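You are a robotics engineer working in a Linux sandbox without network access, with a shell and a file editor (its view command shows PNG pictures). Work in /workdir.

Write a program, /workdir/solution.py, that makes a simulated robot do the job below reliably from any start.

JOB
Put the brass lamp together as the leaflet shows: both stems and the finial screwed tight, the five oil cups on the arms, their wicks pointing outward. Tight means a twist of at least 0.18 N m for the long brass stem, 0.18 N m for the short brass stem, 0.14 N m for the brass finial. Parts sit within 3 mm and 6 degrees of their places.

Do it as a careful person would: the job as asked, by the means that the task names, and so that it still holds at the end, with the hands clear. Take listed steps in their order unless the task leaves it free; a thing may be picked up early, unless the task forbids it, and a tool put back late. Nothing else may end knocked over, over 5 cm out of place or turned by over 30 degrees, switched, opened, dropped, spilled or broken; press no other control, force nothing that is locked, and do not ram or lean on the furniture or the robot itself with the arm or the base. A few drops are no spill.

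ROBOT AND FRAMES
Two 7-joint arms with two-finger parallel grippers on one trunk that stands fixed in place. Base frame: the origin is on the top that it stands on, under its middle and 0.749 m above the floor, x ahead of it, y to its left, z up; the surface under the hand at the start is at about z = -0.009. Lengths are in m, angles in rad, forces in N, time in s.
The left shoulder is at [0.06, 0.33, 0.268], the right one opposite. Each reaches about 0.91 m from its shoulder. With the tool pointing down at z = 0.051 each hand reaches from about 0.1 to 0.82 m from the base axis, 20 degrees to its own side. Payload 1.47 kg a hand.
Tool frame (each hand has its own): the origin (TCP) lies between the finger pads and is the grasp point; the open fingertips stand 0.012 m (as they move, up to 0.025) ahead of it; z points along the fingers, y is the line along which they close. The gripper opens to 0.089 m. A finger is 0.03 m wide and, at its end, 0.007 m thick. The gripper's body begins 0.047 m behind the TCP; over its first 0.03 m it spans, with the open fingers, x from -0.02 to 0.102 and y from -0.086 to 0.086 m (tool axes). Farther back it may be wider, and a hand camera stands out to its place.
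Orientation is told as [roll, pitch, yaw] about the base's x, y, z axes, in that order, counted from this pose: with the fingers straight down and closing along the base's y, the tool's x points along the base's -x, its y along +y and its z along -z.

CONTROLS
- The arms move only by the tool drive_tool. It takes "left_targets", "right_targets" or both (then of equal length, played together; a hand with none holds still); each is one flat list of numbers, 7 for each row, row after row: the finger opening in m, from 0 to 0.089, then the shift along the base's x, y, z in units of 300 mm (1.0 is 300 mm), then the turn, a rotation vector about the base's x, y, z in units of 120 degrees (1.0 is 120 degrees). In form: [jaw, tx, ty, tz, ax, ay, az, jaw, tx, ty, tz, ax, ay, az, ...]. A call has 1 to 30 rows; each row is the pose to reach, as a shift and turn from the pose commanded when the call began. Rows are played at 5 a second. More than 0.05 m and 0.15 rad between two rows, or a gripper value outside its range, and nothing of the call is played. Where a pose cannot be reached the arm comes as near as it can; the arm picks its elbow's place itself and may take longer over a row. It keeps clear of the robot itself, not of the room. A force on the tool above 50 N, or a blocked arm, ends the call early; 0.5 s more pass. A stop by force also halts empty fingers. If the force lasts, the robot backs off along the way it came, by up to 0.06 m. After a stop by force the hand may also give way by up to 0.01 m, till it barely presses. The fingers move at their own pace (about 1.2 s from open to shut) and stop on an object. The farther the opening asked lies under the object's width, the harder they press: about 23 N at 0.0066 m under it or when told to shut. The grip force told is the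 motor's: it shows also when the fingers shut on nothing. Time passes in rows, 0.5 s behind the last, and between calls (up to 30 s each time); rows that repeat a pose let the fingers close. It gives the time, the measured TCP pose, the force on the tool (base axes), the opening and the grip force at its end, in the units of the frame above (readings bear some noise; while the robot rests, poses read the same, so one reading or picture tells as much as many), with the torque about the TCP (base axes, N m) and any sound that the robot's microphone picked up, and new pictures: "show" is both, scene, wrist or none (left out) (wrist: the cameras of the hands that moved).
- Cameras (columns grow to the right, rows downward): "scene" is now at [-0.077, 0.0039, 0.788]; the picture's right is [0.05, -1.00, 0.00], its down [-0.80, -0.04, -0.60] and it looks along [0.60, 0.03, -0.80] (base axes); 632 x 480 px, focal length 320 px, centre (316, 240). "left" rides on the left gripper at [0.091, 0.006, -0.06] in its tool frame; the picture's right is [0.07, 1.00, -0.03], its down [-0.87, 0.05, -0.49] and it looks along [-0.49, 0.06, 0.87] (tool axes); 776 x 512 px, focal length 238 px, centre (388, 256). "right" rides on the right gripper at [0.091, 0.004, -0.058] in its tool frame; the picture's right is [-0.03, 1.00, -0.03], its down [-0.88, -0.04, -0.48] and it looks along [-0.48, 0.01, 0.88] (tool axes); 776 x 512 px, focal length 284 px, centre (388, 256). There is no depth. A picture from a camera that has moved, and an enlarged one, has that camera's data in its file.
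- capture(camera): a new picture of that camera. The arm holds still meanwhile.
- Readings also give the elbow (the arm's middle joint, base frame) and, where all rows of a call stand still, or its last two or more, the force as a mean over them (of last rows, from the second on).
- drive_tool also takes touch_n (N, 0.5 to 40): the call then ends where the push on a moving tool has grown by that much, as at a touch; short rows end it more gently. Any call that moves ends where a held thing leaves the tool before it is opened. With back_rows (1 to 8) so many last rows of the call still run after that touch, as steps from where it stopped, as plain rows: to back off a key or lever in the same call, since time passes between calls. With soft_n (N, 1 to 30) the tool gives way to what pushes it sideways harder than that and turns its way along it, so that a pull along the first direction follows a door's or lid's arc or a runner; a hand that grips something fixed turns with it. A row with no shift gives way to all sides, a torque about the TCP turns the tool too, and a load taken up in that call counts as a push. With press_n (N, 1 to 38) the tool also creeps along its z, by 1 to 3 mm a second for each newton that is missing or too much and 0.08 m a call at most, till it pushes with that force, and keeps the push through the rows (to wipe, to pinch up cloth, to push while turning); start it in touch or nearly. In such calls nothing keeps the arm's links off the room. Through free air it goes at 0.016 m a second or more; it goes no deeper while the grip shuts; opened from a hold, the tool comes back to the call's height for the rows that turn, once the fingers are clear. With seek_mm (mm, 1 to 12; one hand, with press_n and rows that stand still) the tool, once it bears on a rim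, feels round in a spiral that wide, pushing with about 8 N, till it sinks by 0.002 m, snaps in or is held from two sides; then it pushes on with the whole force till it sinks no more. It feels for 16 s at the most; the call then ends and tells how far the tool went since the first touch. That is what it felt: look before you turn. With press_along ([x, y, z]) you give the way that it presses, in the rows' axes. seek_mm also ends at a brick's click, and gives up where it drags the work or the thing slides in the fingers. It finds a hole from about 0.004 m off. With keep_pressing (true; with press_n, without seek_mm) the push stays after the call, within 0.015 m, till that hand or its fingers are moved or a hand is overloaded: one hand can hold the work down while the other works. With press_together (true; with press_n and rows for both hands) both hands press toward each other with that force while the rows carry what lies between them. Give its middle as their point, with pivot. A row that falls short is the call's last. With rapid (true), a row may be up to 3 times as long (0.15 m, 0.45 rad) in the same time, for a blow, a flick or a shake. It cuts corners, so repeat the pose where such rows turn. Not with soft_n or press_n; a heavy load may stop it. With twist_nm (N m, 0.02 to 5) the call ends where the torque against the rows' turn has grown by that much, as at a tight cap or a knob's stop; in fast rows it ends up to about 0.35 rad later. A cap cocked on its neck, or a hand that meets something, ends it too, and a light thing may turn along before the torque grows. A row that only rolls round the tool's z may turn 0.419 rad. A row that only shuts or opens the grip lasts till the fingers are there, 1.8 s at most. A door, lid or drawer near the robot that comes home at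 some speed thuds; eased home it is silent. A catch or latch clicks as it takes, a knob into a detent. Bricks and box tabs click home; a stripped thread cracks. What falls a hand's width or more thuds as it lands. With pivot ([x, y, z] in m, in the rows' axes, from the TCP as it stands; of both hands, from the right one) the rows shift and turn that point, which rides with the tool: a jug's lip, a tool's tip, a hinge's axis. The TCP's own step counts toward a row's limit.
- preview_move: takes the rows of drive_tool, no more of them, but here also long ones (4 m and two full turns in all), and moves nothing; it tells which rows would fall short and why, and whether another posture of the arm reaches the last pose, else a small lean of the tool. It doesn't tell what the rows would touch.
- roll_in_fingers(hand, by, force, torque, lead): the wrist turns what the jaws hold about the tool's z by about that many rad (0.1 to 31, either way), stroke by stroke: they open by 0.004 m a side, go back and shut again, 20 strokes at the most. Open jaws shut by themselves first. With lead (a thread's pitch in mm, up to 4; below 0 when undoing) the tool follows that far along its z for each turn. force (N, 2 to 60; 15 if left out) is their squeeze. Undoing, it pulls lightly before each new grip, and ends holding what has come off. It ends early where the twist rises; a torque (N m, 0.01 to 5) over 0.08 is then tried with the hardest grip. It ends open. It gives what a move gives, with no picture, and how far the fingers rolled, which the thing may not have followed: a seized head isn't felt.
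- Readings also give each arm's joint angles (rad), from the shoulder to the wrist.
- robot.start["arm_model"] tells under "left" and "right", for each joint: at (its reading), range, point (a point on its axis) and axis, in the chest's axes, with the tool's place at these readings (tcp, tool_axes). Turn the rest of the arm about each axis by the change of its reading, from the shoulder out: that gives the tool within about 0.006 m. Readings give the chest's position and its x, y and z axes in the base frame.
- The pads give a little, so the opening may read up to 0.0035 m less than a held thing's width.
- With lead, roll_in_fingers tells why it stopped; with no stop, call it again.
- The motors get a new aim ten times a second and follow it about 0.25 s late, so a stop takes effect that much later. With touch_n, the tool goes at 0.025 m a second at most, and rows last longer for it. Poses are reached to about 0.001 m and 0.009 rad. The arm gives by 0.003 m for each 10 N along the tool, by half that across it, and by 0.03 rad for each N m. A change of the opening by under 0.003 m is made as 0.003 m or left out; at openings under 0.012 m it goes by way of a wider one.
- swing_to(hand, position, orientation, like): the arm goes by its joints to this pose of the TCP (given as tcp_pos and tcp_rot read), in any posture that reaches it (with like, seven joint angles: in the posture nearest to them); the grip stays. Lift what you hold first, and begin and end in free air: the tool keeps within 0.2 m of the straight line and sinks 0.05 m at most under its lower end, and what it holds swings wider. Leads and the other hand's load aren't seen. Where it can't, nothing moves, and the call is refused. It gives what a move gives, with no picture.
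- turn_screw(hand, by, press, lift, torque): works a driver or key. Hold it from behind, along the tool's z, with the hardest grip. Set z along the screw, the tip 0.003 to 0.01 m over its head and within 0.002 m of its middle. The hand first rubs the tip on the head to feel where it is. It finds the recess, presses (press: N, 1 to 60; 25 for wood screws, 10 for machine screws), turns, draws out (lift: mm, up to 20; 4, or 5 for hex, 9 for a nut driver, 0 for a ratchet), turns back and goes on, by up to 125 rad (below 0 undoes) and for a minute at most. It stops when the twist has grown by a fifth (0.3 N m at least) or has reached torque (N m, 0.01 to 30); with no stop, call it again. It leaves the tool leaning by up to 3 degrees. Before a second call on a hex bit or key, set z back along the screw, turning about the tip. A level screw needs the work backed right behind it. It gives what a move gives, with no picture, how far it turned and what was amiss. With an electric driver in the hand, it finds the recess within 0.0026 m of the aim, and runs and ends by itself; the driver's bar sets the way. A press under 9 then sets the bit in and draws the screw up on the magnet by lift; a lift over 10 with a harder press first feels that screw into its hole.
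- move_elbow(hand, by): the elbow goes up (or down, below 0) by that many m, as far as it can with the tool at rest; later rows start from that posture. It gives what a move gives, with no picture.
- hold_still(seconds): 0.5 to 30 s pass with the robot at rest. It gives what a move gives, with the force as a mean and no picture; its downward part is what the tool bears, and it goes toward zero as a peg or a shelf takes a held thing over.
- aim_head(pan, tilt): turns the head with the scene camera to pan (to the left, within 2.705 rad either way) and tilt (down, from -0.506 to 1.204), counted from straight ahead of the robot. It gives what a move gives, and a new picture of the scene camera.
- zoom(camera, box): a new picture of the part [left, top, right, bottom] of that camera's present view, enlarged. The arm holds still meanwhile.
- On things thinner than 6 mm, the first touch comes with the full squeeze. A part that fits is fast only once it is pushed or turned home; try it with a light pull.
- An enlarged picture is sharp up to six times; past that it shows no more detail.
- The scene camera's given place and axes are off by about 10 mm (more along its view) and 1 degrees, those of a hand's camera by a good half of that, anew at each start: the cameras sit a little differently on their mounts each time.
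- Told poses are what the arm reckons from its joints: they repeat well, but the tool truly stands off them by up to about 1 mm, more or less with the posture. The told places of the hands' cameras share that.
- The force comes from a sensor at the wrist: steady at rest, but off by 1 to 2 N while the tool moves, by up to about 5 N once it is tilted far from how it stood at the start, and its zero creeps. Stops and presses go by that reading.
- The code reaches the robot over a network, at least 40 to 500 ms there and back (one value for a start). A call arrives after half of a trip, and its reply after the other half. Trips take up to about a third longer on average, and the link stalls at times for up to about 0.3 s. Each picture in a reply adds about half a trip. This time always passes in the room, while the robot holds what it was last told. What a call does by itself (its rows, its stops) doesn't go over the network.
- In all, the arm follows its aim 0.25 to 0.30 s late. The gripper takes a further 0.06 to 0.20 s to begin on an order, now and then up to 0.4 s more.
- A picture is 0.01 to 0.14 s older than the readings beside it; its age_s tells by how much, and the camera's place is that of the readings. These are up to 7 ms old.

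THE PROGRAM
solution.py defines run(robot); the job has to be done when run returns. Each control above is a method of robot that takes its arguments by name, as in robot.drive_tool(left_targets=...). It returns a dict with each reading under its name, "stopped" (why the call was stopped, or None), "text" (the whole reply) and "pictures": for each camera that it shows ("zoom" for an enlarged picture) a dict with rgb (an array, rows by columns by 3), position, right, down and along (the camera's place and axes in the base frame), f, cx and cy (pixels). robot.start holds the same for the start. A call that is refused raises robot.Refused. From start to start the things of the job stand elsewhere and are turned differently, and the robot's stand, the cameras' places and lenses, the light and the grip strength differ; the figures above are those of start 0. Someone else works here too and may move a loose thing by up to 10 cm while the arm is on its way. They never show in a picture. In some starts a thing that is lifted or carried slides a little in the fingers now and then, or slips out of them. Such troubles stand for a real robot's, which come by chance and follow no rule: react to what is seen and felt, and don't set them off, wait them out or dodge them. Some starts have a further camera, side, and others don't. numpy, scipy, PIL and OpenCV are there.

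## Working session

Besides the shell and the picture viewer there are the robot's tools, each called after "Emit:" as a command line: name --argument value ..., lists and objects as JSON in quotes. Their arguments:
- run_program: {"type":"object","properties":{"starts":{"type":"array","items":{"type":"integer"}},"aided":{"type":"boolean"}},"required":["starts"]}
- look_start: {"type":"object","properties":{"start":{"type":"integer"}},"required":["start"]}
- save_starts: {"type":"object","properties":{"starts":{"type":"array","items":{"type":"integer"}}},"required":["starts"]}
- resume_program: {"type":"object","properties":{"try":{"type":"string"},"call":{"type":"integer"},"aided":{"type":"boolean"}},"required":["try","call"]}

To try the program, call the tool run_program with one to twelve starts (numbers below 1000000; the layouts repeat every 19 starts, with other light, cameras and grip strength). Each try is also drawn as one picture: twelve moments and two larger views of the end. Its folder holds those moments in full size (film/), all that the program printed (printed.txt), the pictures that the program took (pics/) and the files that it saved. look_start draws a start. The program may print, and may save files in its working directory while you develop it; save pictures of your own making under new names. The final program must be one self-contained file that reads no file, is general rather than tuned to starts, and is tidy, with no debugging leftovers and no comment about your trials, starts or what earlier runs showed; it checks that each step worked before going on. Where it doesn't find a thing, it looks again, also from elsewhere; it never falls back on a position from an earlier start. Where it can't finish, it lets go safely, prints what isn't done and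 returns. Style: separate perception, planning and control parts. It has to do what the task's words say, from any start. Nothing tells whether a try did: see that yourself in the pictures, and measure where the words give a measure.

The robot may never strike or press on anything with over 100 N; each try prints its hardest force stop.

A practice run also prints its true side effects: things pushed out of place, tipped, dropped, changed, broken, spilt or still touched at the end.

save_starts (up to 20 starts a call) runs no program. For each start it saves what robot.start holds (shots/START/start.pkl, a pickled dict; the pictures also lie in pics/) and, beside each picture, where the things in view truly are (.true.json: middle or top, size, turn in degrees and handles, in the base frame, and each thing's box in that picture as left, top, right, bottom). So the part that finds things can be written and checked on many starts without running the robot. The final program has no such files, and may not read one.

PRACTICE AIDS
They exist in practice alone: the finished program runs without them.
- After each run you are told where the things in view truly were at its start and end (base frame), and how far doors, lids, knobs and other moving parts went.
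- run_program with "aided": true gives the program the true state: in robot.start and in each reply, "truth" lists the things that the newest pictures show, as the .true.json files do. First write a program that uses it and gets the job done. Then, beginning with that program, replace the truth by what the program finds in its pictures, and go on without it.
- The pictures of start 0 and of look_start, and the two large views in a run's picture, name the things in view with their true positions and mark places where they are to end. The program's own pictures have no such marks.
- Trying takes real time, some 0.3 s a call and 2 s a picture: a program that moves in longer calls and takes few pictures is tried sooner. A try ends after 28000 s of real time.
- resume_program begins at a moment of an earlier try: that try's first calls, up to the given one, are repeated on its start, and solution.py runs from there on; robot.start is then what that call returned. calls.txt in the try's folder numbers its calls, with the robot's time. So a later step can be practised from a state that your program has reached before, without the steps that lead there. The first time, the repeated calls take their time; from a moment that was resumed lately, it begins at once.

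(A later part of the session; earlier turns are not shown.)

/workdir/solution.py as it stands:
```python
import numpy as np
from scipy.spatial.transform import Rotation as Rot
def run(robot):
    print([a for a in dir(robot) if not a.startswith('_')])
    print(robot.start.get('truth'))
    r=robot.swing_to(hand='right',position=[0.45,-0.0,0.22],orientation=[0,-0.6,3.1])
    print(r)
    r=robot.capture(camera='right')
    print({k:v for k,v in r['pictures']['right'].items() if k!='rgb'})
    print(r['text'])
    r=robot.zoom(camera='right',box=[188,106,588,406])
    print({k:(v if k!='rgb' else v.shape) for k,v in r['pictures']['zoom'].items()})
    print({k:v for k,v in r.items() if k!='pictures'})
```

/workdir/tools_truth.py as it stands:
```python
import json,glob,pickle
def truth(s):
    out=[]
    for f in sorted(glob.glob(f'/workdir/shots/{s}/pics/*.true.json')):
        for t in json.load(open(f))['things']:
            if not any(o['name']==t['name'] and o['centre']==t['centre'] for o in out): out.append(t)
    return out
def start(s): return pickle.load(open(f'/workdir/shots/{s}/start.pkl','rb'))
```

```bash
cd /workdir; ls -R runs/002_start1; cat runs/002_start1/calls.txt; cut -c1-1800 runs/002_start1/printed.txt | sed -n '1p;3,4p' ; grep -n "'position'" runs/002_start1/printed.txt | cut -c1-400 | tail -1
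```

```text
runs/002_start1:
calls.txt
film
film.png
pics
printed.txt
solution.py

runs/002_start1/film:
00_0s.png
01_0s.png
02_0s.png
03_0s.png
04_0s.png
05_0s.png
06_4s.png
07_4s.png
08_4s.png
09_4s.png
10_4s.png
11_4s.png

runs/002_start1/pics:
000_left.json
000_left.png
000_right.json
000_right.png
000_scene.json
000_scene.png
000_side.json
000_side.png
002_right.json
002_right.png
003_zoom.json
003_zoom.png
1 4.2 s swing_to
2 4.2 s capture
3 4.3 s zoom
['Refused', 'start']
{'stopped': None, 'text': 'time: 4.2\nleft_tcp_pos: [0.3908, 0.249, 0.2988]\nleft_tcp_rot: [0.0, 0.0, 0.002]\nleft_force: [-0.1, 0.1, 0.0]\nleft_wrist_torque: [-0.01, -0.01, 0.01]\nleft_finger_gap: 0.0888\nleft_grip_force: 0.0\nleft_joint angles: [0.831, -0.539, -0.466, 2.279, -0.237, 1.361, -2.665]\nleft_elbow: [0.0031, 0.427, 0.543]\nright_tcp_pos: [0.4504, -0.0004, 0.2193]\nright_tcp_rot: [0.0, -0.604, 3.1]\nright_force: [0.0, 0.1, 0.1]\nright_wrist_torque: [-0.01, -0.03, 0.0]\nright_finger_gap: 0.0888\nright_grip_force: 0.0\nright_joint angles: [0.764, 0.602, -0.333, 1.276, 0.468, 1.834, 0.473]\nright_elbow: [0.221, -0.1993, 0.4809]\nchest position: [0.0001, -0.0002, 0.2681]\nchest axes: [[1.0, 0.0, 0.0], [0.0, 1.0, 0.0], [0.0, 0.0, 1.0]]', 'time': 4.2, 'left_tcp_pos': [0.3908, 0.249, 0.2988], 'left_tcp_rot': [0.0, 0.0, 0.002], 'left_force': [-0.1, 0.1, 0.0], 'left_wrist_torque': [-0.01, -0.01, 0.01], 'left_finger_gap': 0.0888, 'left_grip_force': 0.0, 'left_joint angles': [0.831, -0.539, -0.466, 2.279, -0.237, 1.361, -2.665], 'left_elbow': [0.0031, 0.427, 0.543], 'right_tcp_pos': [0.4504, -0.0004, 0.2193], 'right_tcp_rot': [0.0, -0.604, 3.1], 'right_force': [0.0, 0.1, 0.1], 'right_wrist_torque': [-0.01, -0.03, 0.0], 'right_finger_gap': 0.0888, 'right_grip_force': 0.0, 'right_joint angles': [0.764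, 0.602, -0.333, 1.276, 0.468, 1.834, 0.473], 'right_elbow': [0.221, -0.1993, 0.4809], 'chest position': [0.0001, -0.0002, 0.2681], 'chest axes': [[1.0, 0.0, 0.0], [0.0, 1.0, 0.0], [0.0, 0.0, 1.0]], 'truth': [{'name': 'brass lamp foot', 'centre': [0.612, 0.05, 0.034], 'size': [0.13, 0.13, 0.075], 'yaw': -73.0, 'tilt': 0, 'foot_top_z': [-0.004, 0.071]}, {'name': 'brass drip dish', 'centre': [0.562, -0.278, 0.01], 'size': [0.113, 0.113, 0.02], 'yaw': 146.0, 'tilt': 0, 'foot_to
{'position': array([ 0.5598, -0.0105,  0.2159]), 'right': array([-0.0359, -0.9934,  0.1096]), 'down': array([-0.4466,  0.114 ,  0.8874]), 'along': array([-0.8939, -0.0171, -0.4477]), 'f': 279.9, 'cx': 388.0, 'cy': 256.0, 'age_s': 0.053}
6:{'position': array([ 0.5598, -0.0104,  0.2159]), 'right': array([-0.0356, -0.9934,  0.1092]), 'down': array([-0.4467,  0.1136,  0.8874]), 'along': array([-0.8939, -0.0172, -0.4478]), 'f': 477.8, 'cx': 388.0, 'cy': 256.0, 'age_s': 0.043, 'rgb': (512, 776, 3)}
```

```bash
cd /workdir; python3 -c "
from PIL import Image
im=Image.open('runs/002_start1/pics/002_right.png').rotate(180); im.resize((1552,1024),Image.LANCZOS).save('tmp/v.png')"
```

```text
(no output)
```

View /workdir/tmp/v.png

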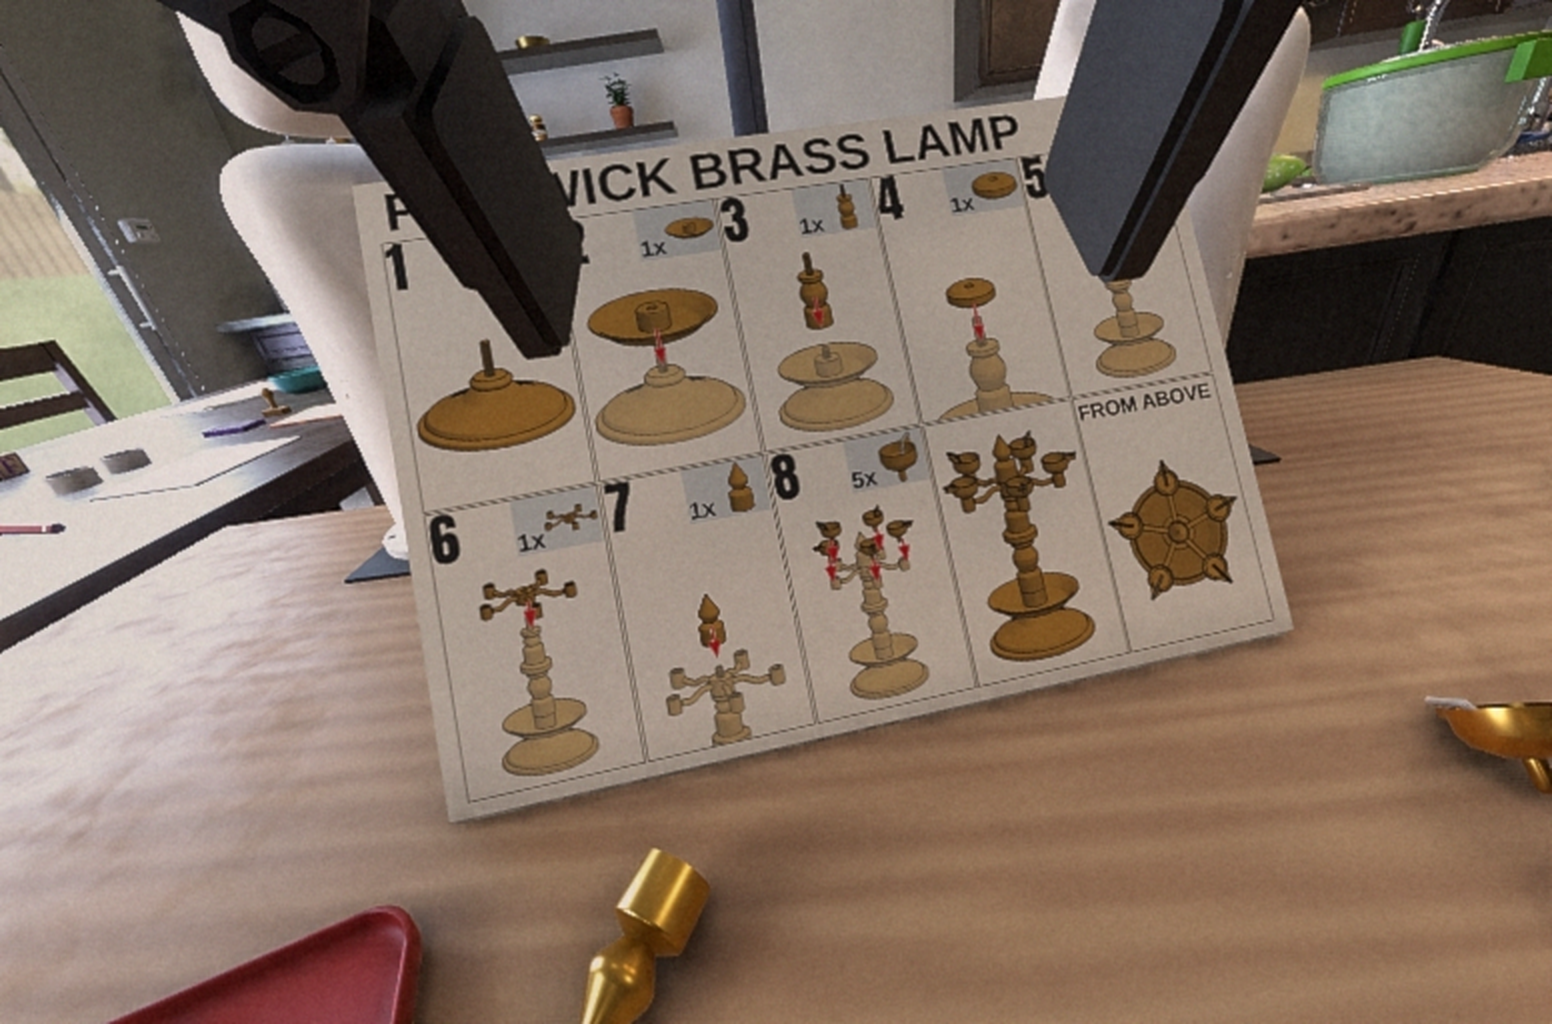

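```bash
cd /workdir; mkdir -p exp; cat > exp/base.py <<'E'
import numpy as np, pickle, time, cv2
from scipy.spatial.transform import Rotation as Rot
R0=np.diag([-1.,1.,-1.])
def Rz(a): return Rot.from_euler('z',a).as_matrix()
def Ry(a): return Rot.from_euler('y',a).as_matrix()
def Rx(a): return Rot.from_euler('x',a).as_matrix()
def rpy2R(r): return Rot.from_euler('xyz',r).as_matrix()@R0
def R2rpy(R): return Rot.from_matrix(R@R0.T).as_euler('xyz')
def unit(v): v=np.asarray(v,float); return v/np.linalg.norm(v)
np.set_printoptions(precision=4,suppress=True,linewidth=200)
class Bot:
    def __init__(s,robot):
        s.r=robot; s.last=robot.start
        s.cmd={h:s.pose(h) for h in ('left','right')}
        s.jaw={h:min(0.089,s.last[h+'_finger_gap']) if s.last[h+'_grip_force']<5 else 0.0 for h in ('left','right')}
    def pose(s,h): return np.array(s.last[h+'_tcp_pos']),rpy2R(s.last[h+'_tcp_rot'])
    def call(s,name,**k):
        r=getattr(s.r,name)(**k)
        if 'time' in r and 'left_tcp_pos' in r: s.last=r
        return r
    def sync(s,h): s.cmd[h]=s.pose(h)
    def show(s,h,tag=''):
        l=s.last
        extra=[x for x in l['text'].split('\n') if not x.startswith(('left_','right_','chest','time','head'))]
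        print(tag,'t',l['time'],h,l[h+'_tcp_pos'],l[h+'_tcp_rot'],'F',l[h+'_force'],'T',l[h+'_wrist_torque'],'gap',l[h+'_finger_gap'],l[h+'_grip_force'],'q',l[h+'_joint angles'],extra)
    def swing(s,h,p,R,like=None):
        k={} if like is None else dict(like=[float(x) for x in like])
        r=s.call('swing_to',hand=h,position=[float(x) for x in p],orientation=R2rpy(R).tolist(),**k)
        s.cmd[h]=(np.array(p,float),R); return r
    def move(s,h,p=None,R=None,jaw=None,step=0.04,astep=0.14,hold=0,n=None,**k):
        p0,Ra=s.cmd[h]
        p=p0 if p is None else np.array(p,float); R=Ra if R is None else R
        if jaw is not None: s.jaw[h]=jaw
        rv=Rot.from_matrix(R@Ra.T).as_rotvec(); d=p-p0
        n=n or max(1,int(np.ceil(max(np.linalg.norm(d)/step,np.linalg.norm(rv)/astep))))
        fr=[i/n for i in range(1,n+1)]+[1]*hold; f0=0
        for i in range(0,len(fr),30):
            rows=[]
            for f in fr[i:i+30]: rows+=[s.jaw[h],*(d*(f-f0)/0.3),*(rv*(f-f0)/np.radians(120))]
            f0=f
            r=s.call('drive_tool',**{h+'_targets':[float(x) for x in rows]},**k)
            if r['stopped'] or 'press_n' in k or 'soft_n' in k: s.sync(h); return r
        s.cmd[h]=(p,R); return r
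    def rel(s,h,d,**k): return s.move(h,s.cmd[h][0]+np.array(d),**k)
    def pic(s,h): return s.call('capture',camera=h)['pictures'][h]
    def zoom(s,h,box): return s.call('zoom',camera=h,box=[float(b) for b in box])['pictures']['zoom']
    def truth(s,name): return [t for t in s.last['truth'] if name in t['name']]
def proj(c,P):
    d=np.asarray(P)-c['position']; z=d@c['along']
    return np.stack([c['cx']+c['f']*(d@c['right'])/z,c['cy']+c['f']*(d@c['down'])/z],-1)
def mount(b,h):
    c=b.r.start['pictures'][h]; p=np.array(b.r.start[h+'_tcp_pos']); R=rpy2R(b.r.start[h+'_tcp_rot'])
    return R.T@(c['position']-p), R.T@np.stack([c['right'],c['down'],c['along']],1), c['f']
def camnow(b,h):
    t,M,f=mount(b,h); p,R=b.pose(h); A=R@M
    return dict(position=p+R@t,right=A[:,0],down=A[:,1],along=A[:,2],f=f,cx=388.,cy=256.)
def zoomat(b,h,P,rad):
    c=camnow(b,h); u,v=proj(c,P); r=c['f']*rad/((np.asarray(P)-c['position'])@c['along'])
    return b.zoom(h,[max(0,u-r),max(0,v-r),min(775,u+r),min(511,v+r)])
E
cat > exp/e1.py <<'E'
def run(robot):
    b=Bot(robot); T=robot.start['truth']
    L=[t for t in T if 'leaflet' in t['name']][0]
    a=np.radians(L['yaw']-90); c=np.array(L['centre'])
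    b.swing('right',c+Rz(a)@[0.24,0,0.17],Rz(a+3.1)@Ry(-0.75)@R0)
    out=[b.pic('right'),zoomat(b,'right',c+Rz(a)@[0.05,0,0.0],0.16)]
    pickle.dump(out,open('leaf.pkl','wb'))
E
cat exp/base.py exp/e1.py > solution.py
python3 -c "
from tools_truth import *
import numpy as np
for s in range(19):
    T=truth(s); g=lambda n:[t for t in T if n in t['name']]
    f=lambda t:'(%.2f %.2f %4d %3d)'%(t['centre'][0],t['centre'][1],t['yaw'],t['tilt'])
    print('%2d'%s,'k %.3f'%(g('stem tray')[0]['size'][1]/0.28),'z',g('foot')[0]['foot_top_z'][0],'foot',g('foot')[0]['centre'][:2],'L',f(g('long')[0]),'S',f(g('short')[0]),'F',f(g('finial')[0]),'W',f(g('wheel')[0]),'cup',f(g('oil')[-1]),[t['tilt'] for t in g('oil')[:4]+g('dish')+g('collar')],'leaf',f(g('leaflet')[0]))
"
```

```text
 0 k 0.946 z -0.009 foot [0.546, 0.081] L (0.47 -0.06  -19  89) S (0.53 -0.12 -167  92) F (0.69 -0.06  -17  90) W (0.60 0.39   79   0) cup (0.40 0.26   86  53) [0, 0, 0, 0, 0, 0] leaf (0.25 0.04   89   0)
 1 k 1.014 z -0.004 foot [0.612, 0.05] L (0.58 -0.09  105  88) S (0.68 -0.17   23  91) F (0.45 -0.08  -28  97) W (0.57 0.39   18   0) cup (0.41 0.25  178  47) [0, 0, 0, 0, 0, 0] leaf (0.27 0.02   97   0)
 2 k 0.971 z -0.009 foot [0.681, 0.017] L (0.46 -0.13  156  89) S (0.53 -0.28   80  92) F (0.59 -0.17  -61  97) W (0.59 0.30   50   0) cup (0.51 0.21 -145   0) [0, 0, 0, 0, 0, 0] leaf (0.26 -0.02   87   0)
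 3 k 0.929 z -0.01 foot [0.49, 0.024] L (0.40 -0.12    3  89) S (0.51 -0.12   72  92) F (0.54 -0.24   19  97) W (0.59 0.31  -48   0) cup (0.45 0.25 -179  32) [0, 0, 0, 0, 0, 0] leaf (0.22 0.13   78   0)
 4 k 1.014 z -0.001 foot [0.514, 0.0] L (0.61 -0.14  -61  89) S (0.55 -0.26   85  91) F (0.47 -0.17 -176  97) W (0.55 0.34 -100   1) cup (0.33 0.15 -145  53) [0, 0, 0, 0, 0, 0] leaf (0.20 -0.00   91   0)
 5 k 1.032 z -0.003 foot [0.629, 0.104] L (0.47 -0.06    2  89) S (0.68 -0.15 -124  92) F (0.58 -0.12  175  97) W (0.55 0.38  151   0) cup (0.40 0.29  175  53) [0, 0, 0, 0, 0, 0] leaf (0.24 0.08  101   0)
 6 k 1.032 z -0.003 foot [0.501, 0.027] L (0.43 -0.10   33  89) S (0.58 -0.22  -95  92) F (0.63 -0.20  120  97) W (0.55 0.42   39   1) cup (0.41 0.27   28  54) [0, 0, 0, 1, 0, 0] leaf (0.25 0.01   91   0)
 7 k 0.936 z -0.007 foot [0.584, 0.039] L (0.38 -0.08  -17  89) S (0.54 -0.17   26  91) F (0.59 -0.07   32  97) W (0.54 0.40  131   1) cup (0.40 0.23  144  65) [0, 0, 0, 0, 0, 0] leaf (0.19 -0.06   92   0)
 8 k 1.007 z -0.007 foot [0.527, 0.135] L (0.49 -0.00 -132  89) S (0.52 -0.02  -74  92) F (0.40 -0.06   17  97) W (0.44 0.45 -160   0) cup (0.36 0.38  -59   0) [0, 0, 0, 0, 0, 0] leaf (0.22 0.02   91   0)
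 9 k 0.946 z -0.006 foot [0.623, -0.008] L (0.61 -0.13   68  89) S (0.59 -0.21   13  91) F (0.47 -0.10  -51  97) W (0.63 0.30 -131   0) cup (0.47 0.25    8  53) [0, 0, 0, 0, 0, 0] leaf (0.24 0.06   96   0)
10 k 1.032 z -0.001 foot [0.572, 0.023] L (0.48 -0.10 -120  89) S (0.55 -0.24 -138   0) F (0.48 -0.30 -123  97) W (0.53 0.33   -8   0) cup (0.36 0.25    6  53) [0, 0, 0, 0, 0, 0] leaf (0.20 0.05   84   0)
11 k 1.032 z -0.003 foot [0.574, 0.097] L (0.64 -0.18  130  89) S (0.61 -0.05  -43  92) F (0.53 -0.01  167  97) W (0.48 0.50  -19   4) cup (0.34 0.29   77  91) [0, 0, 0, 0, 0, 0] leaf (0.21 0.01   87   0)
12 k 1.014 z -0.006 foot [0.465, -0.039] L (0.56 -0.19 -129   0) S (0.40 -0.16  101  92) F (0.52 -0.38 -178  97) W (0.48 0.26    5   0) cup (0.36 0.30  128  53) [0, 0, 0, 0, 0, 0] leaf (0.17 0.00   86   0)
13 k 1.032 z -0.005 foot [0.596, 0.091] L (0.46 -0.04  -11  89) S (0.65 -0.20  165  92) F (0.59 -0.03   17  97) W (0.57 0.37   30   0) cup (0.46 0.35  -63  47) [0, 0, 0, 0, 0, 0] leaf (0.25 -0.01   94   0)
14 k 1.032 z -0.002 foot [0.634, 0.021] L (0.64 -0.24  153  89) S (0.45 -0.14  166  92) F (0.59 -0.30 -121  97) W (0.57 0.34 -175   0) cup (0.47 0.34  -17  53) [0, 0, 0, 0, 0, 0] leaf (0.26 0.07   97   0)
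15 k 0.993 z -0.004 foot [0.529, -0.014] L (0.43 -0.13  -64  89) S (0.56 -0.27 -132  92) F (0.60 -0.15  -20  97) W (0.50 0.38  116   1) cup (0.45 0.15   19  53) [0, 0, 0, 0, 0, 0] leaf (0.20 -0.01   91   0)
16 k 1.032 z -0.001 foot [0.603, -0.005] L (0.47 -0.11   -4  89) S (0.59 -0.28 -101  92) F (0.56 -0.14  -79  97) W (0.52 0.33 -121   0) cup (0.40 0.24   33  24) [0, 0, 0, 0, 0, 0] leaf (0.20 -0.04   88   0)
17 k 1.032 z -0.001 foot [0.581, -0.01] L (0.43 0.02   54  89) S (0.41 -0.10  -43  92) F (0.58 -0.25   -8  97) W (0.41 0.31 -150   0) cup (0.33 0.19   58  53) [0, 0, 0, 0, 0, 0] leaf (0.19 0.00   93   0)
18 k 1.032 z -0.004 foot [0.536, 0.018] L (0.56 -0.12  -82  89) S (0.42 -0.09 -162  92) F (0.51 -0.26 -115  97) W (0.65 0.36  -68   1) cup (0.48 0.26  -59  47) [0, 0, 0, 0, 0, 0] leaf (0.23 -0.03   96   0)
```

Emit:
run_program --starts '[0,2,3]' --aided true

```text
start 0: the program crashed; ended at 0 s after 1 calls; force stops 0; side effects: none; picture: runs/003_start0/film.png
truly, at the start (base frame, m): brass lamp foot middle [0.546, 0.081, 0.026], turned -154.0 degrees; brass drip dish middle [0.568, -0.218, 0.004], turned 85.0 degrees; brass collar middle [0.693, -0.181, 0.001], turned -13.0 degrees; brass arm wheel middle [0.599, 0.385, 0.003], turned 79.0 degrees; brass oil cup middle [0.675, 0.24, 0.013], turned -97.0 degrees; brass oil cup middle [0.627, 0.28, 0.013], turned -93.0 degrees; brass oil cup middle [0.572, 0.253, 0.013], turned -97.0 degrees; brass oil cup middle [0.524, 0.293, 0.013], turned -97.0 degrees; brass oil cup middle [0.4, 0.264, -0.002], turned 86.0 degrees; long brass stem middle [0.472, -0.063, 0.006], turned -19.0 degrees; short brass stem middle [0.532, -0.121, 0.007], turned -167.0 degrees; brass finial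 middle [0.69, -0.064, 0.007], turned -17.0 degrees; red cup tray middle [0.583, 0.343, 0.0], turned 83.0 degrees; brass lamp leaflet middle [0.254, 0.036, 0.123], turned 89.0 degrees; red stem tray middle [0.608, -0.189, -0.002], turned 108.0 degrees; teal t-shirt middle [0.279, 0.585, 0.023], its own corners (two of the hem, then the upper outer ends) [[0.268, 0.664, -0.008], [0.283, 0.593, -0.008], [0.185, 0.528, -0.008], [0.351, 0.646, -0.008]], the middle of its top edge [0.264, 0.5, -0.004], 20% lying open
truly, at the end (base frame, m): brass lamp foot middle [0.546, 0.081, 0.026], turned -154.0 degrees; brass drip dish middle [0.568, -0.218, 0.004], turned 85.0 degrees; brass collar middle [0.693, -0.181, 0.001], turned -13.0 degrees; brass arm wheel middle [0.599, 0.385, 0.003], turned 79.0 degrees; brass oil cup middle [0.675, 0.24, 0.013], turned -97.0 degrees; brass oil cup middle [0.627, 0.28, 0.013], turned -93.0 degrees; brass oil cup middle [0.572, 0.253, 0.013], turned -97.0 degrees; brass oil cup middle [0.524, 0.293, 0.013], turned -97.0 degrees; brass oil cup middle [0.4, 0.264, -0.002], turned 86.0 degrees; long brass stem middle [0.472, -0.063, 0.006], turned -19.0 degrees; short brass stem middle [0.532, -0.121, 0.007], turned -167.0 degrees; brass finial middle [0.69, -0.064, 0.007], turned -17.0 degrees; red cup tray middle [0.583, 0.343, 0.0], turned 83.0 degrees; brass lamp leaflet middle [0.254, 0.036, 0.123], turned 89.0 degrees; red stem tray middle [0.608, -0.189, -0.002], turned 108.0 degrees; teal t-shirt middle [0.279, 0.585, 0.023], its own corners (two of the hem, then the upper outer ends) [[0.268, 0.664, -0.008], [0.283, 0.593, -0.008], [0.185, 0.528, -0.008], [0.351, 0.646, -0.008]], the middle of its top edge [0.264, 0.5, -0.004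], 20% lying open
Traceback (most recent call last):
  File "solution.py", line 64, in run
    b.swing('right',c+Rz(a)@[0.24,0,0.17],Rz(a+3.1)@Ry(-0.75)@R0)
    ~~~~~~~^^^^^^^^^^^^^^^^^^^^^^^^^^^^^^^^^^^^^^^^^^^^^^^^^^^^^^
  File "solution.py", line 28, in swing
    r=s.call('swing_to',hand=h,position=[float(x) for x in p],orientation=R2rpy(R).tolist(),**k)
  File "solution.py", line 18, in call
    r=getattr(s.r,name)(**k)
Refused: it found no way there; nothing moved

start 2: the program ran to its end; ended at 6 s after 3 calls; force stops 0; side effects: brass lamp leaflet is still touched; picture: runs/003_start2/film.png
truly, at the start (base frame, m): brass lamp foot middle [0.681, 0.017, 0.027], turned 171.0 degrees; brass drip dish middle [0.5, -0.409, 0.005], turned 73.0 degrees; brass collar middle [0.646, -0.384, 0.002], turned 10.0 degrees; brass arm wheel middle [0.593, 0.298, 0.004], turned 50.0 degrees; brass oil cup middle [0.733, 0.165, 0.013], turned -84.0 degrees; brass oil cup middle [0.676, 0.194, 0.013], turned -84.0 degrees; brass oil cup middle [0.627, 0.154, 0.013], turned -84.0 degrees; brass oil cup middle [0.57, 0.183, 0.013], turned -84.0 degrees; brass oil cup middle [0.508, 0.215, 0.01], turned -145.0 degrees; long brass stem middle [0.457, -0.127, 0.006], turned 156.0 degrees; short brass stem middle [0.527, -0.275, 0.008], turned 80.0 degrees; brass finial middle [0.595, -0.171, 0.003], turned -61.0 degrees; brass lamp leaflet middle [0.257, -0.022, 0.124], turned 87.0 degrees; red cup tray middle [0.617, 0.247, 0.001], turned 96.0 degrees; red stem tray middle [0.56, -0.346, -0.002], turned 101.0 degrees; teal t-shirt middle [0.382, 0.532, 0.023], its own corners (two of the hem, then the upper outer ends) [[0.385, 0.611, -0.007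], [0.387, 0.538, -0.008], [0.28, 0.492, -0.008], [0.464, 0.579, -0.008]], the middle of its top edge [0.352, 0.451, -0.004], 20% lying open
truly, at the end (base frame, m): brass lamp foot middle [0.681, 0.017, 0.027], turned 171.0 degrees; brass drip dish middle [0.5, -0.409, 0.005], turned 73.0 degrees; brass collar middle [0.646, -0.384, 0.002], turned 10.0 degrees; brass arm wheel middle [0.593, 0.298, 0.004], turned 50.0 degrees; brass oil cup middle [0.733, 0.165, 0.013], turned -84.0 degrees; brass oil cup middle [0.676, 0.194, 0.013], turned -84.0 degrees; brass oil cup middle [0.627, 0.154, 0.013], turned -84.0 degrees; brass oil cup middle [0.57, 0.183, 0.013], turned -84.0 degrees; brass oil cup middle [0.508, 0.215, 0.01], turned -145.0 degrees; long brass stem middle [0.457, -0.127, 0.006], turned 156.0 degrees; short brass stem middle [0.527, -0.275, 0.008], turned 80.0 degrees; brass finial middle [0.595, -0.171, 0.003], turned -61.0 degrees; brass lamp leaflet middle [0.259, -0.033, 0.128], turned 89.0 degrees; red cup tray middle [0.617, 0.247, 0.001], turned 96.0 degrees; teal t-shirt middle [0.382, 0.532, 0.023], its own corners (two of the hem, then the upper outer ends) [[0.385, 0.611, -0.007], [0.387, 0.538, -0.008], [0.28, 0.492, -0.008], [0.464, 0.579, -0.008]], the middle of its top edge [0.352, 0.451, -0.004], 20% lying open; red stem tray middle [0.56, -0.346, -0.002], turned 101.0 degrees

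start 3: the program ran to its end; ended at 5 s after 3 calls; force stops 0; side effects: none; picture: runs/003_start3/film.png
truly, at the start (base frame, m): brass lamp foot middle [0.49, 0.024, 0.025], turned -168.0 degrees; brass drip dish middle [0.462, -0.324, 0.003], turned 36.0 degrees; brass collar middle [0.573, -0.352, 0.0], turned -33.0 degrees; brass arm wheel middle [0.593, 0.308, 0.002], turned -48.0 degrees; brass oil cup middle [0.675, 0.2, 0.012], turned -80.0 degrees; brass oil cup middle [0.619, 0.224, 0.012], turned -80.0 degrees; brass oil cup middle [0.575, 0.182, 0.012], turned -80.0 degrees; brass oil cup middle [0.519, 0.206, 0.012], turned -80.0 degrees; brass oil cup middle [0.454, 0.246, 0.004], turned -179.0 degrees; long brass stem middle [0.401, -0.119, 0.005], turned 3.0 degrees; short brass stem middle [0.506, -0.115, 0.003], turned 72.0 degrees; brass finial middle [0.538, -0.241, 0.005], turned 19.0 degrees; brass lamp leaflet middle [0.224, 0.128, 0.123], turned 78.0 degrees; red stem tray middle [0.532, -0.305, -0.003], turned 73.0 degrees; red cup tray middle [0.559, 0.271, 0.0], turned 100.0 degrees; teal t-shirt middle [0.344, 0.555, 0.022], its own corners (two of the hem, then the upper outer ends) [[0.349, 0.634, -0.008], [0.349, 0.561, -0.008], [0.241, 0.518, -0.009], [0.427, 0.6, -0.009]], the middle of its top edge [0.312, 0.475, -0.005], 20% lying open
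truly, at the end (base frame, m): brass lamp foot middle [0.49, 0.024, 0.025], turned -168.0 degrees; brass drip dish middle [0.462, -0.324, 0.003], turned 36.0 degrees; brass collar middle [0.573, -0.352, 0.0], turned -33.0 degrees; brass arm wheel middle [0.593, 0.308, 0.002], turned -48.0 degrees; brass oil cup middle [0.675, 0.2, 0.012], turned -80.0 degrees; brass oil cup middle [0.619, 0.224, 0.012], turned -80.0 degrees; brass oil cup middle [0.575, 0.182, 0.012], turned -80.0 degrees; brass oil cup middle [0.519, 0.206, 0.012], turned -80.0 degrees; brass oil cup middle [0.454, 0.246, 0.004], turned -179.0 degrees; long brass stem middle [0.401, -0.119, 0.005], turned 3.0 degrees; short brass stem middle [0.506, -0.115, 0.003], turned 72.0 degrees; brass finial middle [0.538, -0.241, 0.005], turned 19.0 degrees; brass lamp leaflet middle [0.224, 0.128, 0.123], turned 78.0 degrees; red cup tray middle [0.559, 0.271, 0.0], turned 100.0 degrees; teal t-shirt middle [0.344, 0.555, 0.022], its own corners (two of the hem, then the upper outer ends) [[0.349, 0.634, -0.008], [0.349, 0.561, -0.008], [0.241, 0.518, -0.009], [0.427, 0.6, -0.009]], the middle of its top edge [0.312, 0.475, -0.005], 20% lying open
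```

View /workdir/runs/003_start2/film.png

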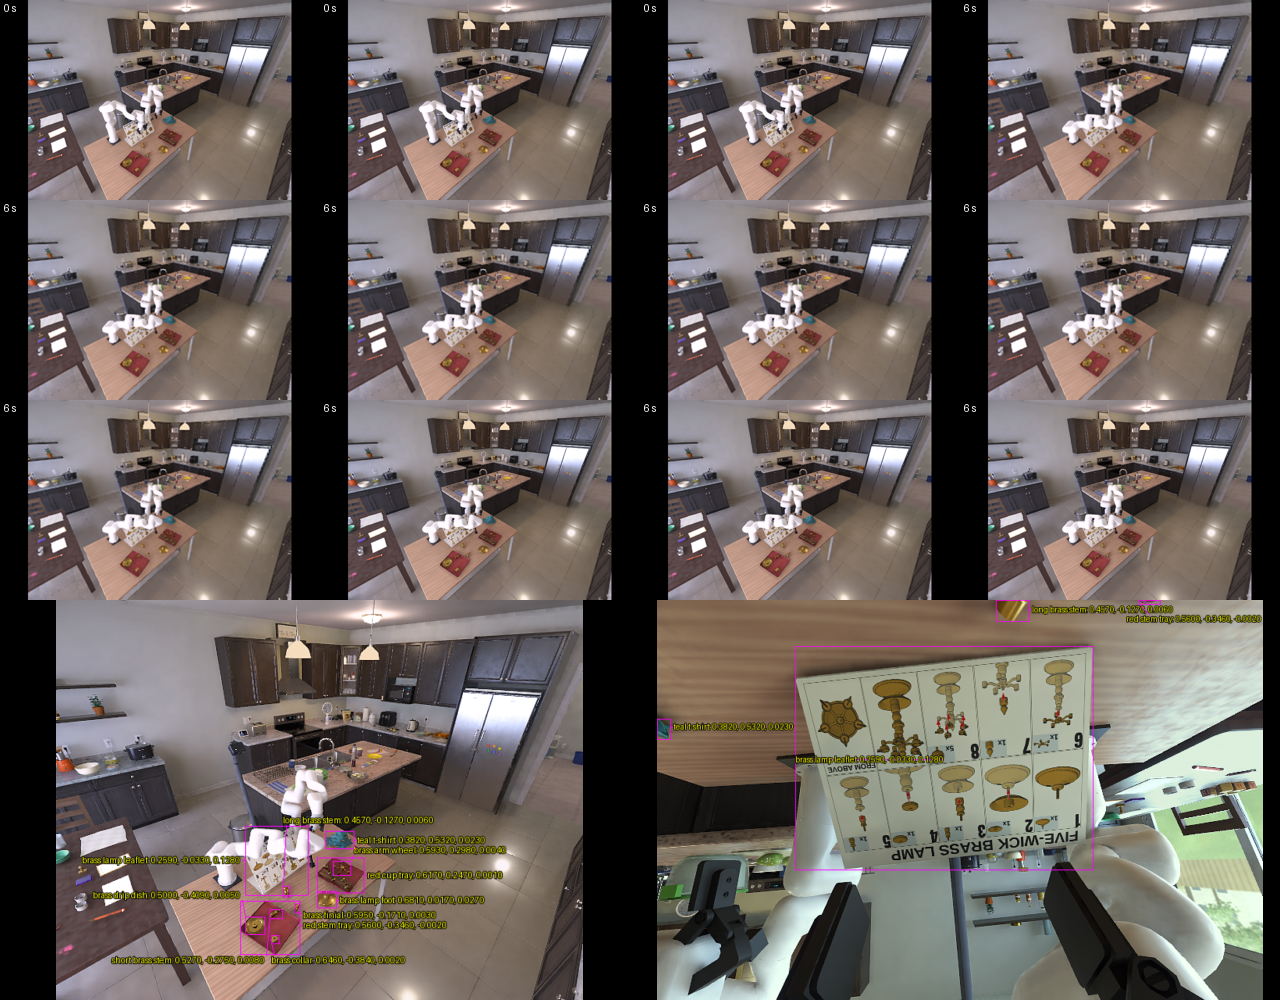

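```bash
cd /workdir; ls runs/003_start3 runs/003_start3/pics; python3 -c "
from PIL import Image
import numpy as np
ims=[np.array(Image.open(f'runs/003_start{s}/pics/003_zoom.png').rotate(180)) for s in (2,3)]
print([i.shape for i in ims])
Image.fromarray(np.hstack(ims)).save('tmp/v.png')"
```

```text
runs/003_start3:
calls.txt
film
film.png
leaf.pkl
pics
printed.txt
solution.py

runs/003_start3/pics:
000_left.json
000_left.png
000_right.json
000_right.png
000_scene.json
000_scene.png
000_side.json
000_side.png
002_right.json
002_right.png
003_zoom.json
003_zoom.pngTraceback (most recent call last):
  File "<string>", line 4, in <module>
    ims=[np.array(Image.open(f'runs/003_start{s}/pics/003_zoom.png').rotate(180)) for s in (2,3)]
                  ~~~~~~~~~~^^^^^^^^^^^^^^^^^^^^^^^^^^^^^^^^^^^^^^^^
    fp = builtins.open(filename, "rb")
FileNotFoundError: [Errno 2] No such file or directory: 'runs/003_start2/pics/003_zoom.png'
```

View /workdir/tmp/v.png

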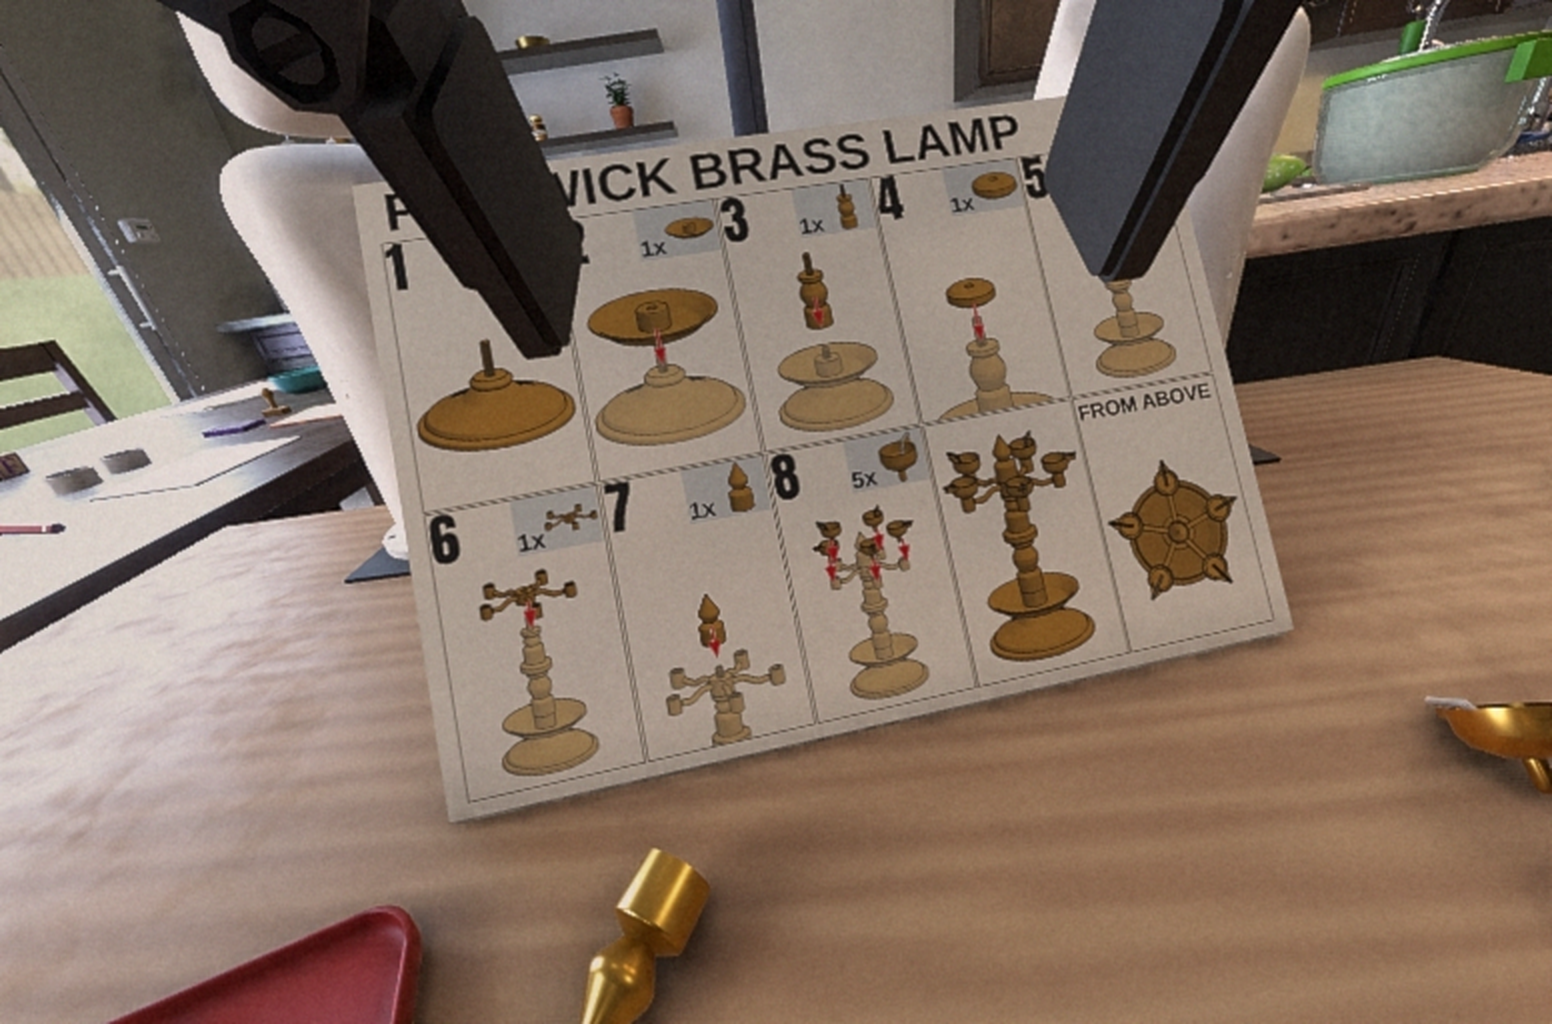

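```bash
cd /workdir; rm -f tmp/v.png; ls runs/003_start2 runs/003_start2/pics | tr '\n' ' '; cat > tmp/leaf.py <<'E'
import sys; sys.path.insert(0,'/workdir'); sys.path.insert(0,'/workdir/exp')
from tools_truth import *; from base import *
from PIL import Image
ims=[]
for s in range(20):
    d=start(s); L=[t for t in truth(s) if 'leaflet' in t['name']][0]
    a=np.radians(L['yaw']-90); c=np.array(L['centre']); c[2]=L['foot_top_z'][0]
    u,v=np.meshgrid(np.linspace(-0.21,0.21,390),np.linspace(0.15,0,140))
    t=np.radians(20)
    P=c+np.stack([0.0965-v*np.sin(t),u,v*np.cos(t)],-1)@Rz(a).T
    cam=d['pictures']['right']; uv=proj(cam,P).astype(np.float32)
    ims.append(cv2.remap(cam['rgb'],uv[...,0],uv[...,1],cv2.INTER_CUBIC))
Image.fromarray(np.vstack([np.hstack(ims[i:i+4]) for i in range(0,20,4)])).save('tmp/v.png')
E
python3 tmp/leaf.py
```

```text
runs/003_start2: calls.txt film film.png leaf.pkl pics printed.txt solution.py  runs/003_start2/pics: 000_left.json 000_left.png 000_right.json 000_right.png 000_scene.json 000_scene.png 000_side.json 000_side.png 003_right.json 003_right.png 004_zoom.json 004_zoom.png 
```

View /workdir/tmp/v.png

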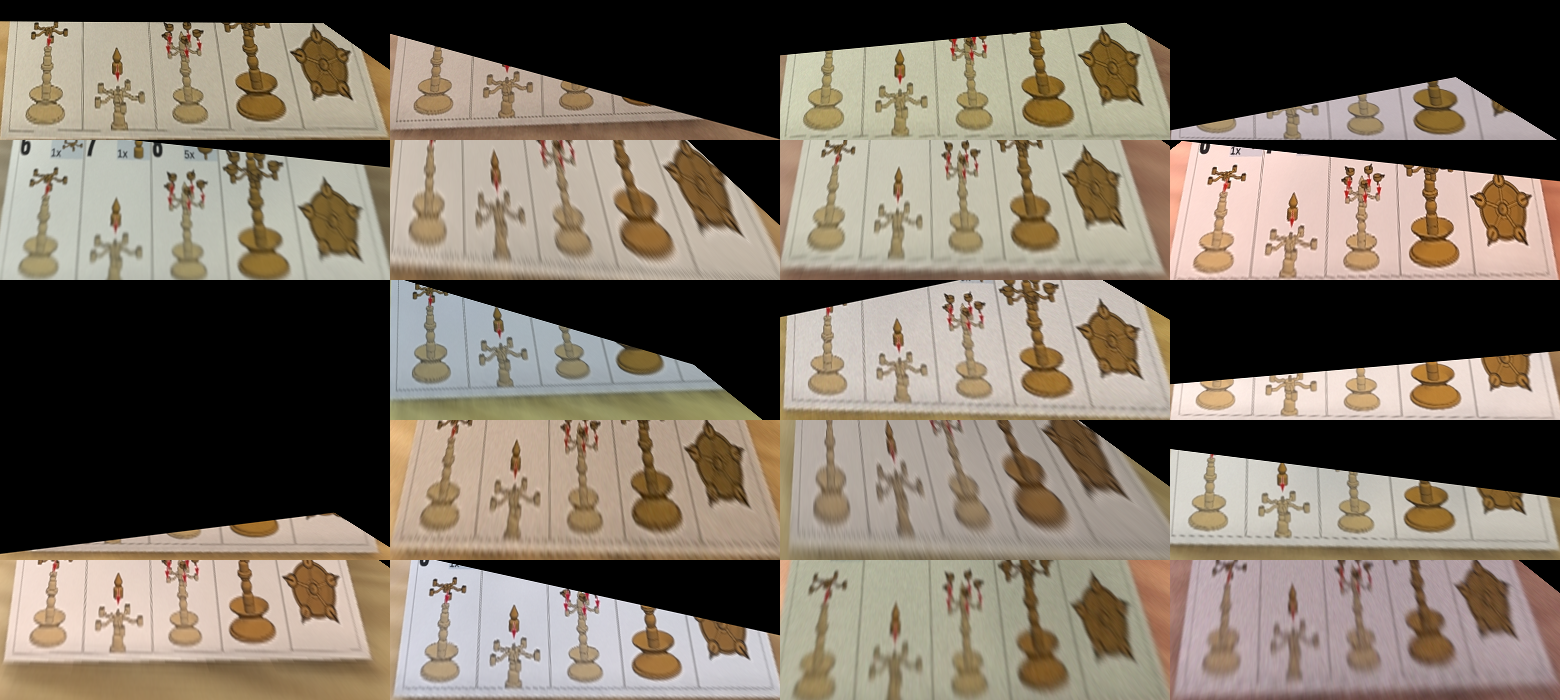

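Emit:
save_starts --starts '[20,21,22,23,24,25,26,27,28,29,30,31,32,33,34,35,36,37,38,39]'

```text
shots/20: start.pkl, pics/000_scene.true.json, pics/000_right.true.json, pics/000_left.true.json
shots/21: start.pkl, pics/000_scene.true.json, pics/000_right.true.json, pics/000_left.true.json
shots/22: start.pkl, pics/000_scene.true.json, pics/000_right.true.json, pics/000_left.true.json, pics/000_side.true.json
shots/23: start.pkl, pics/000_scene.true.json, pics/000_right.true.json, pics/000_left.true.json, pics/000_side.true.json
shots/24: start.pkl, pics/000_scene.true.json, pics/000_right.true.json, pics/000_left.true.json, pics/000_side.true.json
shots/25: start.pkl, pics/000_scene.true.json, pics/000_right.true.json, pics/000_left.true.json
shots/26: start.pkl, pics/000_scene.true.json, pics/000_right.true.json, pics/000_left.true.json
shots/27: start.pkl, pics/000_scene.true.json, pics/000_right.true.json, pics/000_left.true.json, pics/000_side.true.json
shots/28: start.pkl, pics/000_scene.true.json, pics/000_right.true.json, pics/000_left.true.json
shots/29: start.pkl, pics/000_scene.true.json, pics/000_right.true.json, pics/000_left.true.json, pics/000_side.true.json
shots/30: start.pkl, pics/000_scene.true.json, pics/000_right.true.json, pics/000_left.true.json, pics/000_side.true.json
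shots/31: start.pkl, pics/000_scene.true.json, pics/000_right.true.json, pics/000_left.true.json, pics/000_side.true.json
shots/32: start.pkl, pics/000_scene.true.json, pics/000_right.true.json, pics/000_left.true.json
shots/33: start.pkl, pics/000_scene.true.json, pics/000_right.true.json, pics/000_left.true.json
shots/34: start.pkl, pics/000_scene.true.json, pics/000_right.true.json, pics/000_left.true.json, pics/000_side.true.json
shots/35: start.pkl, pics/000_scene.true.json, pics/000_right.true.json, pics/000_left.true.json, pics/000_side.true.json
shots/36: start.pkl, pics/000_scene.true.json, pics/000_right.true.json, pics/000_left.true.json
shots/37: start.pkl, pics/000_scene.true.json, pics/000_right.true.json, pics/000_left.true.json, pics/000_side.true.json
shots/38: start.pkl, pics/000_scene.true.json, pics/000_right.true.json, pics/000_left.true.json, pics/000_side.true.json
shots/39: start.pkl, pics/000_scene.true.json, pics/000_right.true.json, pics/000_left.true.json
```

Emit:
save_starts --starts '[40,41,42,43,44,45,46,47,48,49,50,51,52,53,54,55,56,57,58,59]'

```text
shots/40: start.pkl, pics/000_scene.true.json, pics/000_right.true.json, pics/000_left.true.json, pics/000_side.true.json
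shots/41: start.pkl, pics/000_scene.true.json, pics/000_right.true.json, pics/000_left.true.json
shots/42: start.pkl, pics/000_scene.true.json, pics/000_right.true.json, pics/000_left.true.json, pics/000_side.true.json
shots/43: start.pkl, pics/000_scene.true.json, pics/000_right.true.json, pics/000_left.true.json
shots/44: start.pkl, pics/000_scene.true.json, pics/000_right.true.json, pics/000_left.true.json
shots/45: start.pkl, pics/000_scene.true.json, pics/000_right.true.json, pics/000_left.true.json
shots/46: start.pkl, pics/000_scene.true.json, pics/000_right.true.json, pics/000_left.true.json
shots/47: start.pkl, pics/000_scene.true.json, pics/000_right.true.json, pics/000_left.true.json, pics/000_side.true.json
shots/48: start.pkl, pics/000_scene.true.json, pics/000_right.true.json, pics/000_left.true.json
shots/49: start.pkl, pics/000_scene.true.json, pics/000_right.true.json, pics/000_left.true.json
shots/50: start.pkl, pics/000_scene.true.json, pics/000_right.true.json, pics/000_left.true.json
shots/51: start.pkl, pics/000_scene.true.json, pics/000_right.true.json, pics/000_left.true.json, pics/000_side.true.json
shots/52: start.pkl, pics/000_scene.true.json, pics/000_right.true.json, pics/000_left.true.json
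shots/53: start.pkl, pics/000_scene.true.json, pics/000_right.true.json, pics/000_left.true.json, pics/000_side.true.json
shots/54: start.pkl, pics/000_scene.true.json, pics/000_right.true.json, pics/000_left.true.json, pics/000_side.true.json
shots/55: start.pkl, pics/000_scene.true.json, pics/000_right.true.json, pics/000_left.true.json
shots/56: start.pkl, pics/000_scene.true.json, pics/000_right.true.json, pics/000_left.true.json, pics/000_side.true.json
shots/57: start.pkl, pics/000_scene.true.json, pics/000_right.true.json, pics/000_left.true.json, pics/000_side.true.json
shots/58: start.pkl, pics/000_scene.true.json, pics/000_right.true.json, pics/000_left.true.json, pics/000_side.true.json
shots/59: start.pkl, pics/000_scene.true.json, pics/000_right.true.json, pics/000_left.true.json, pics/000_side.true.json
```

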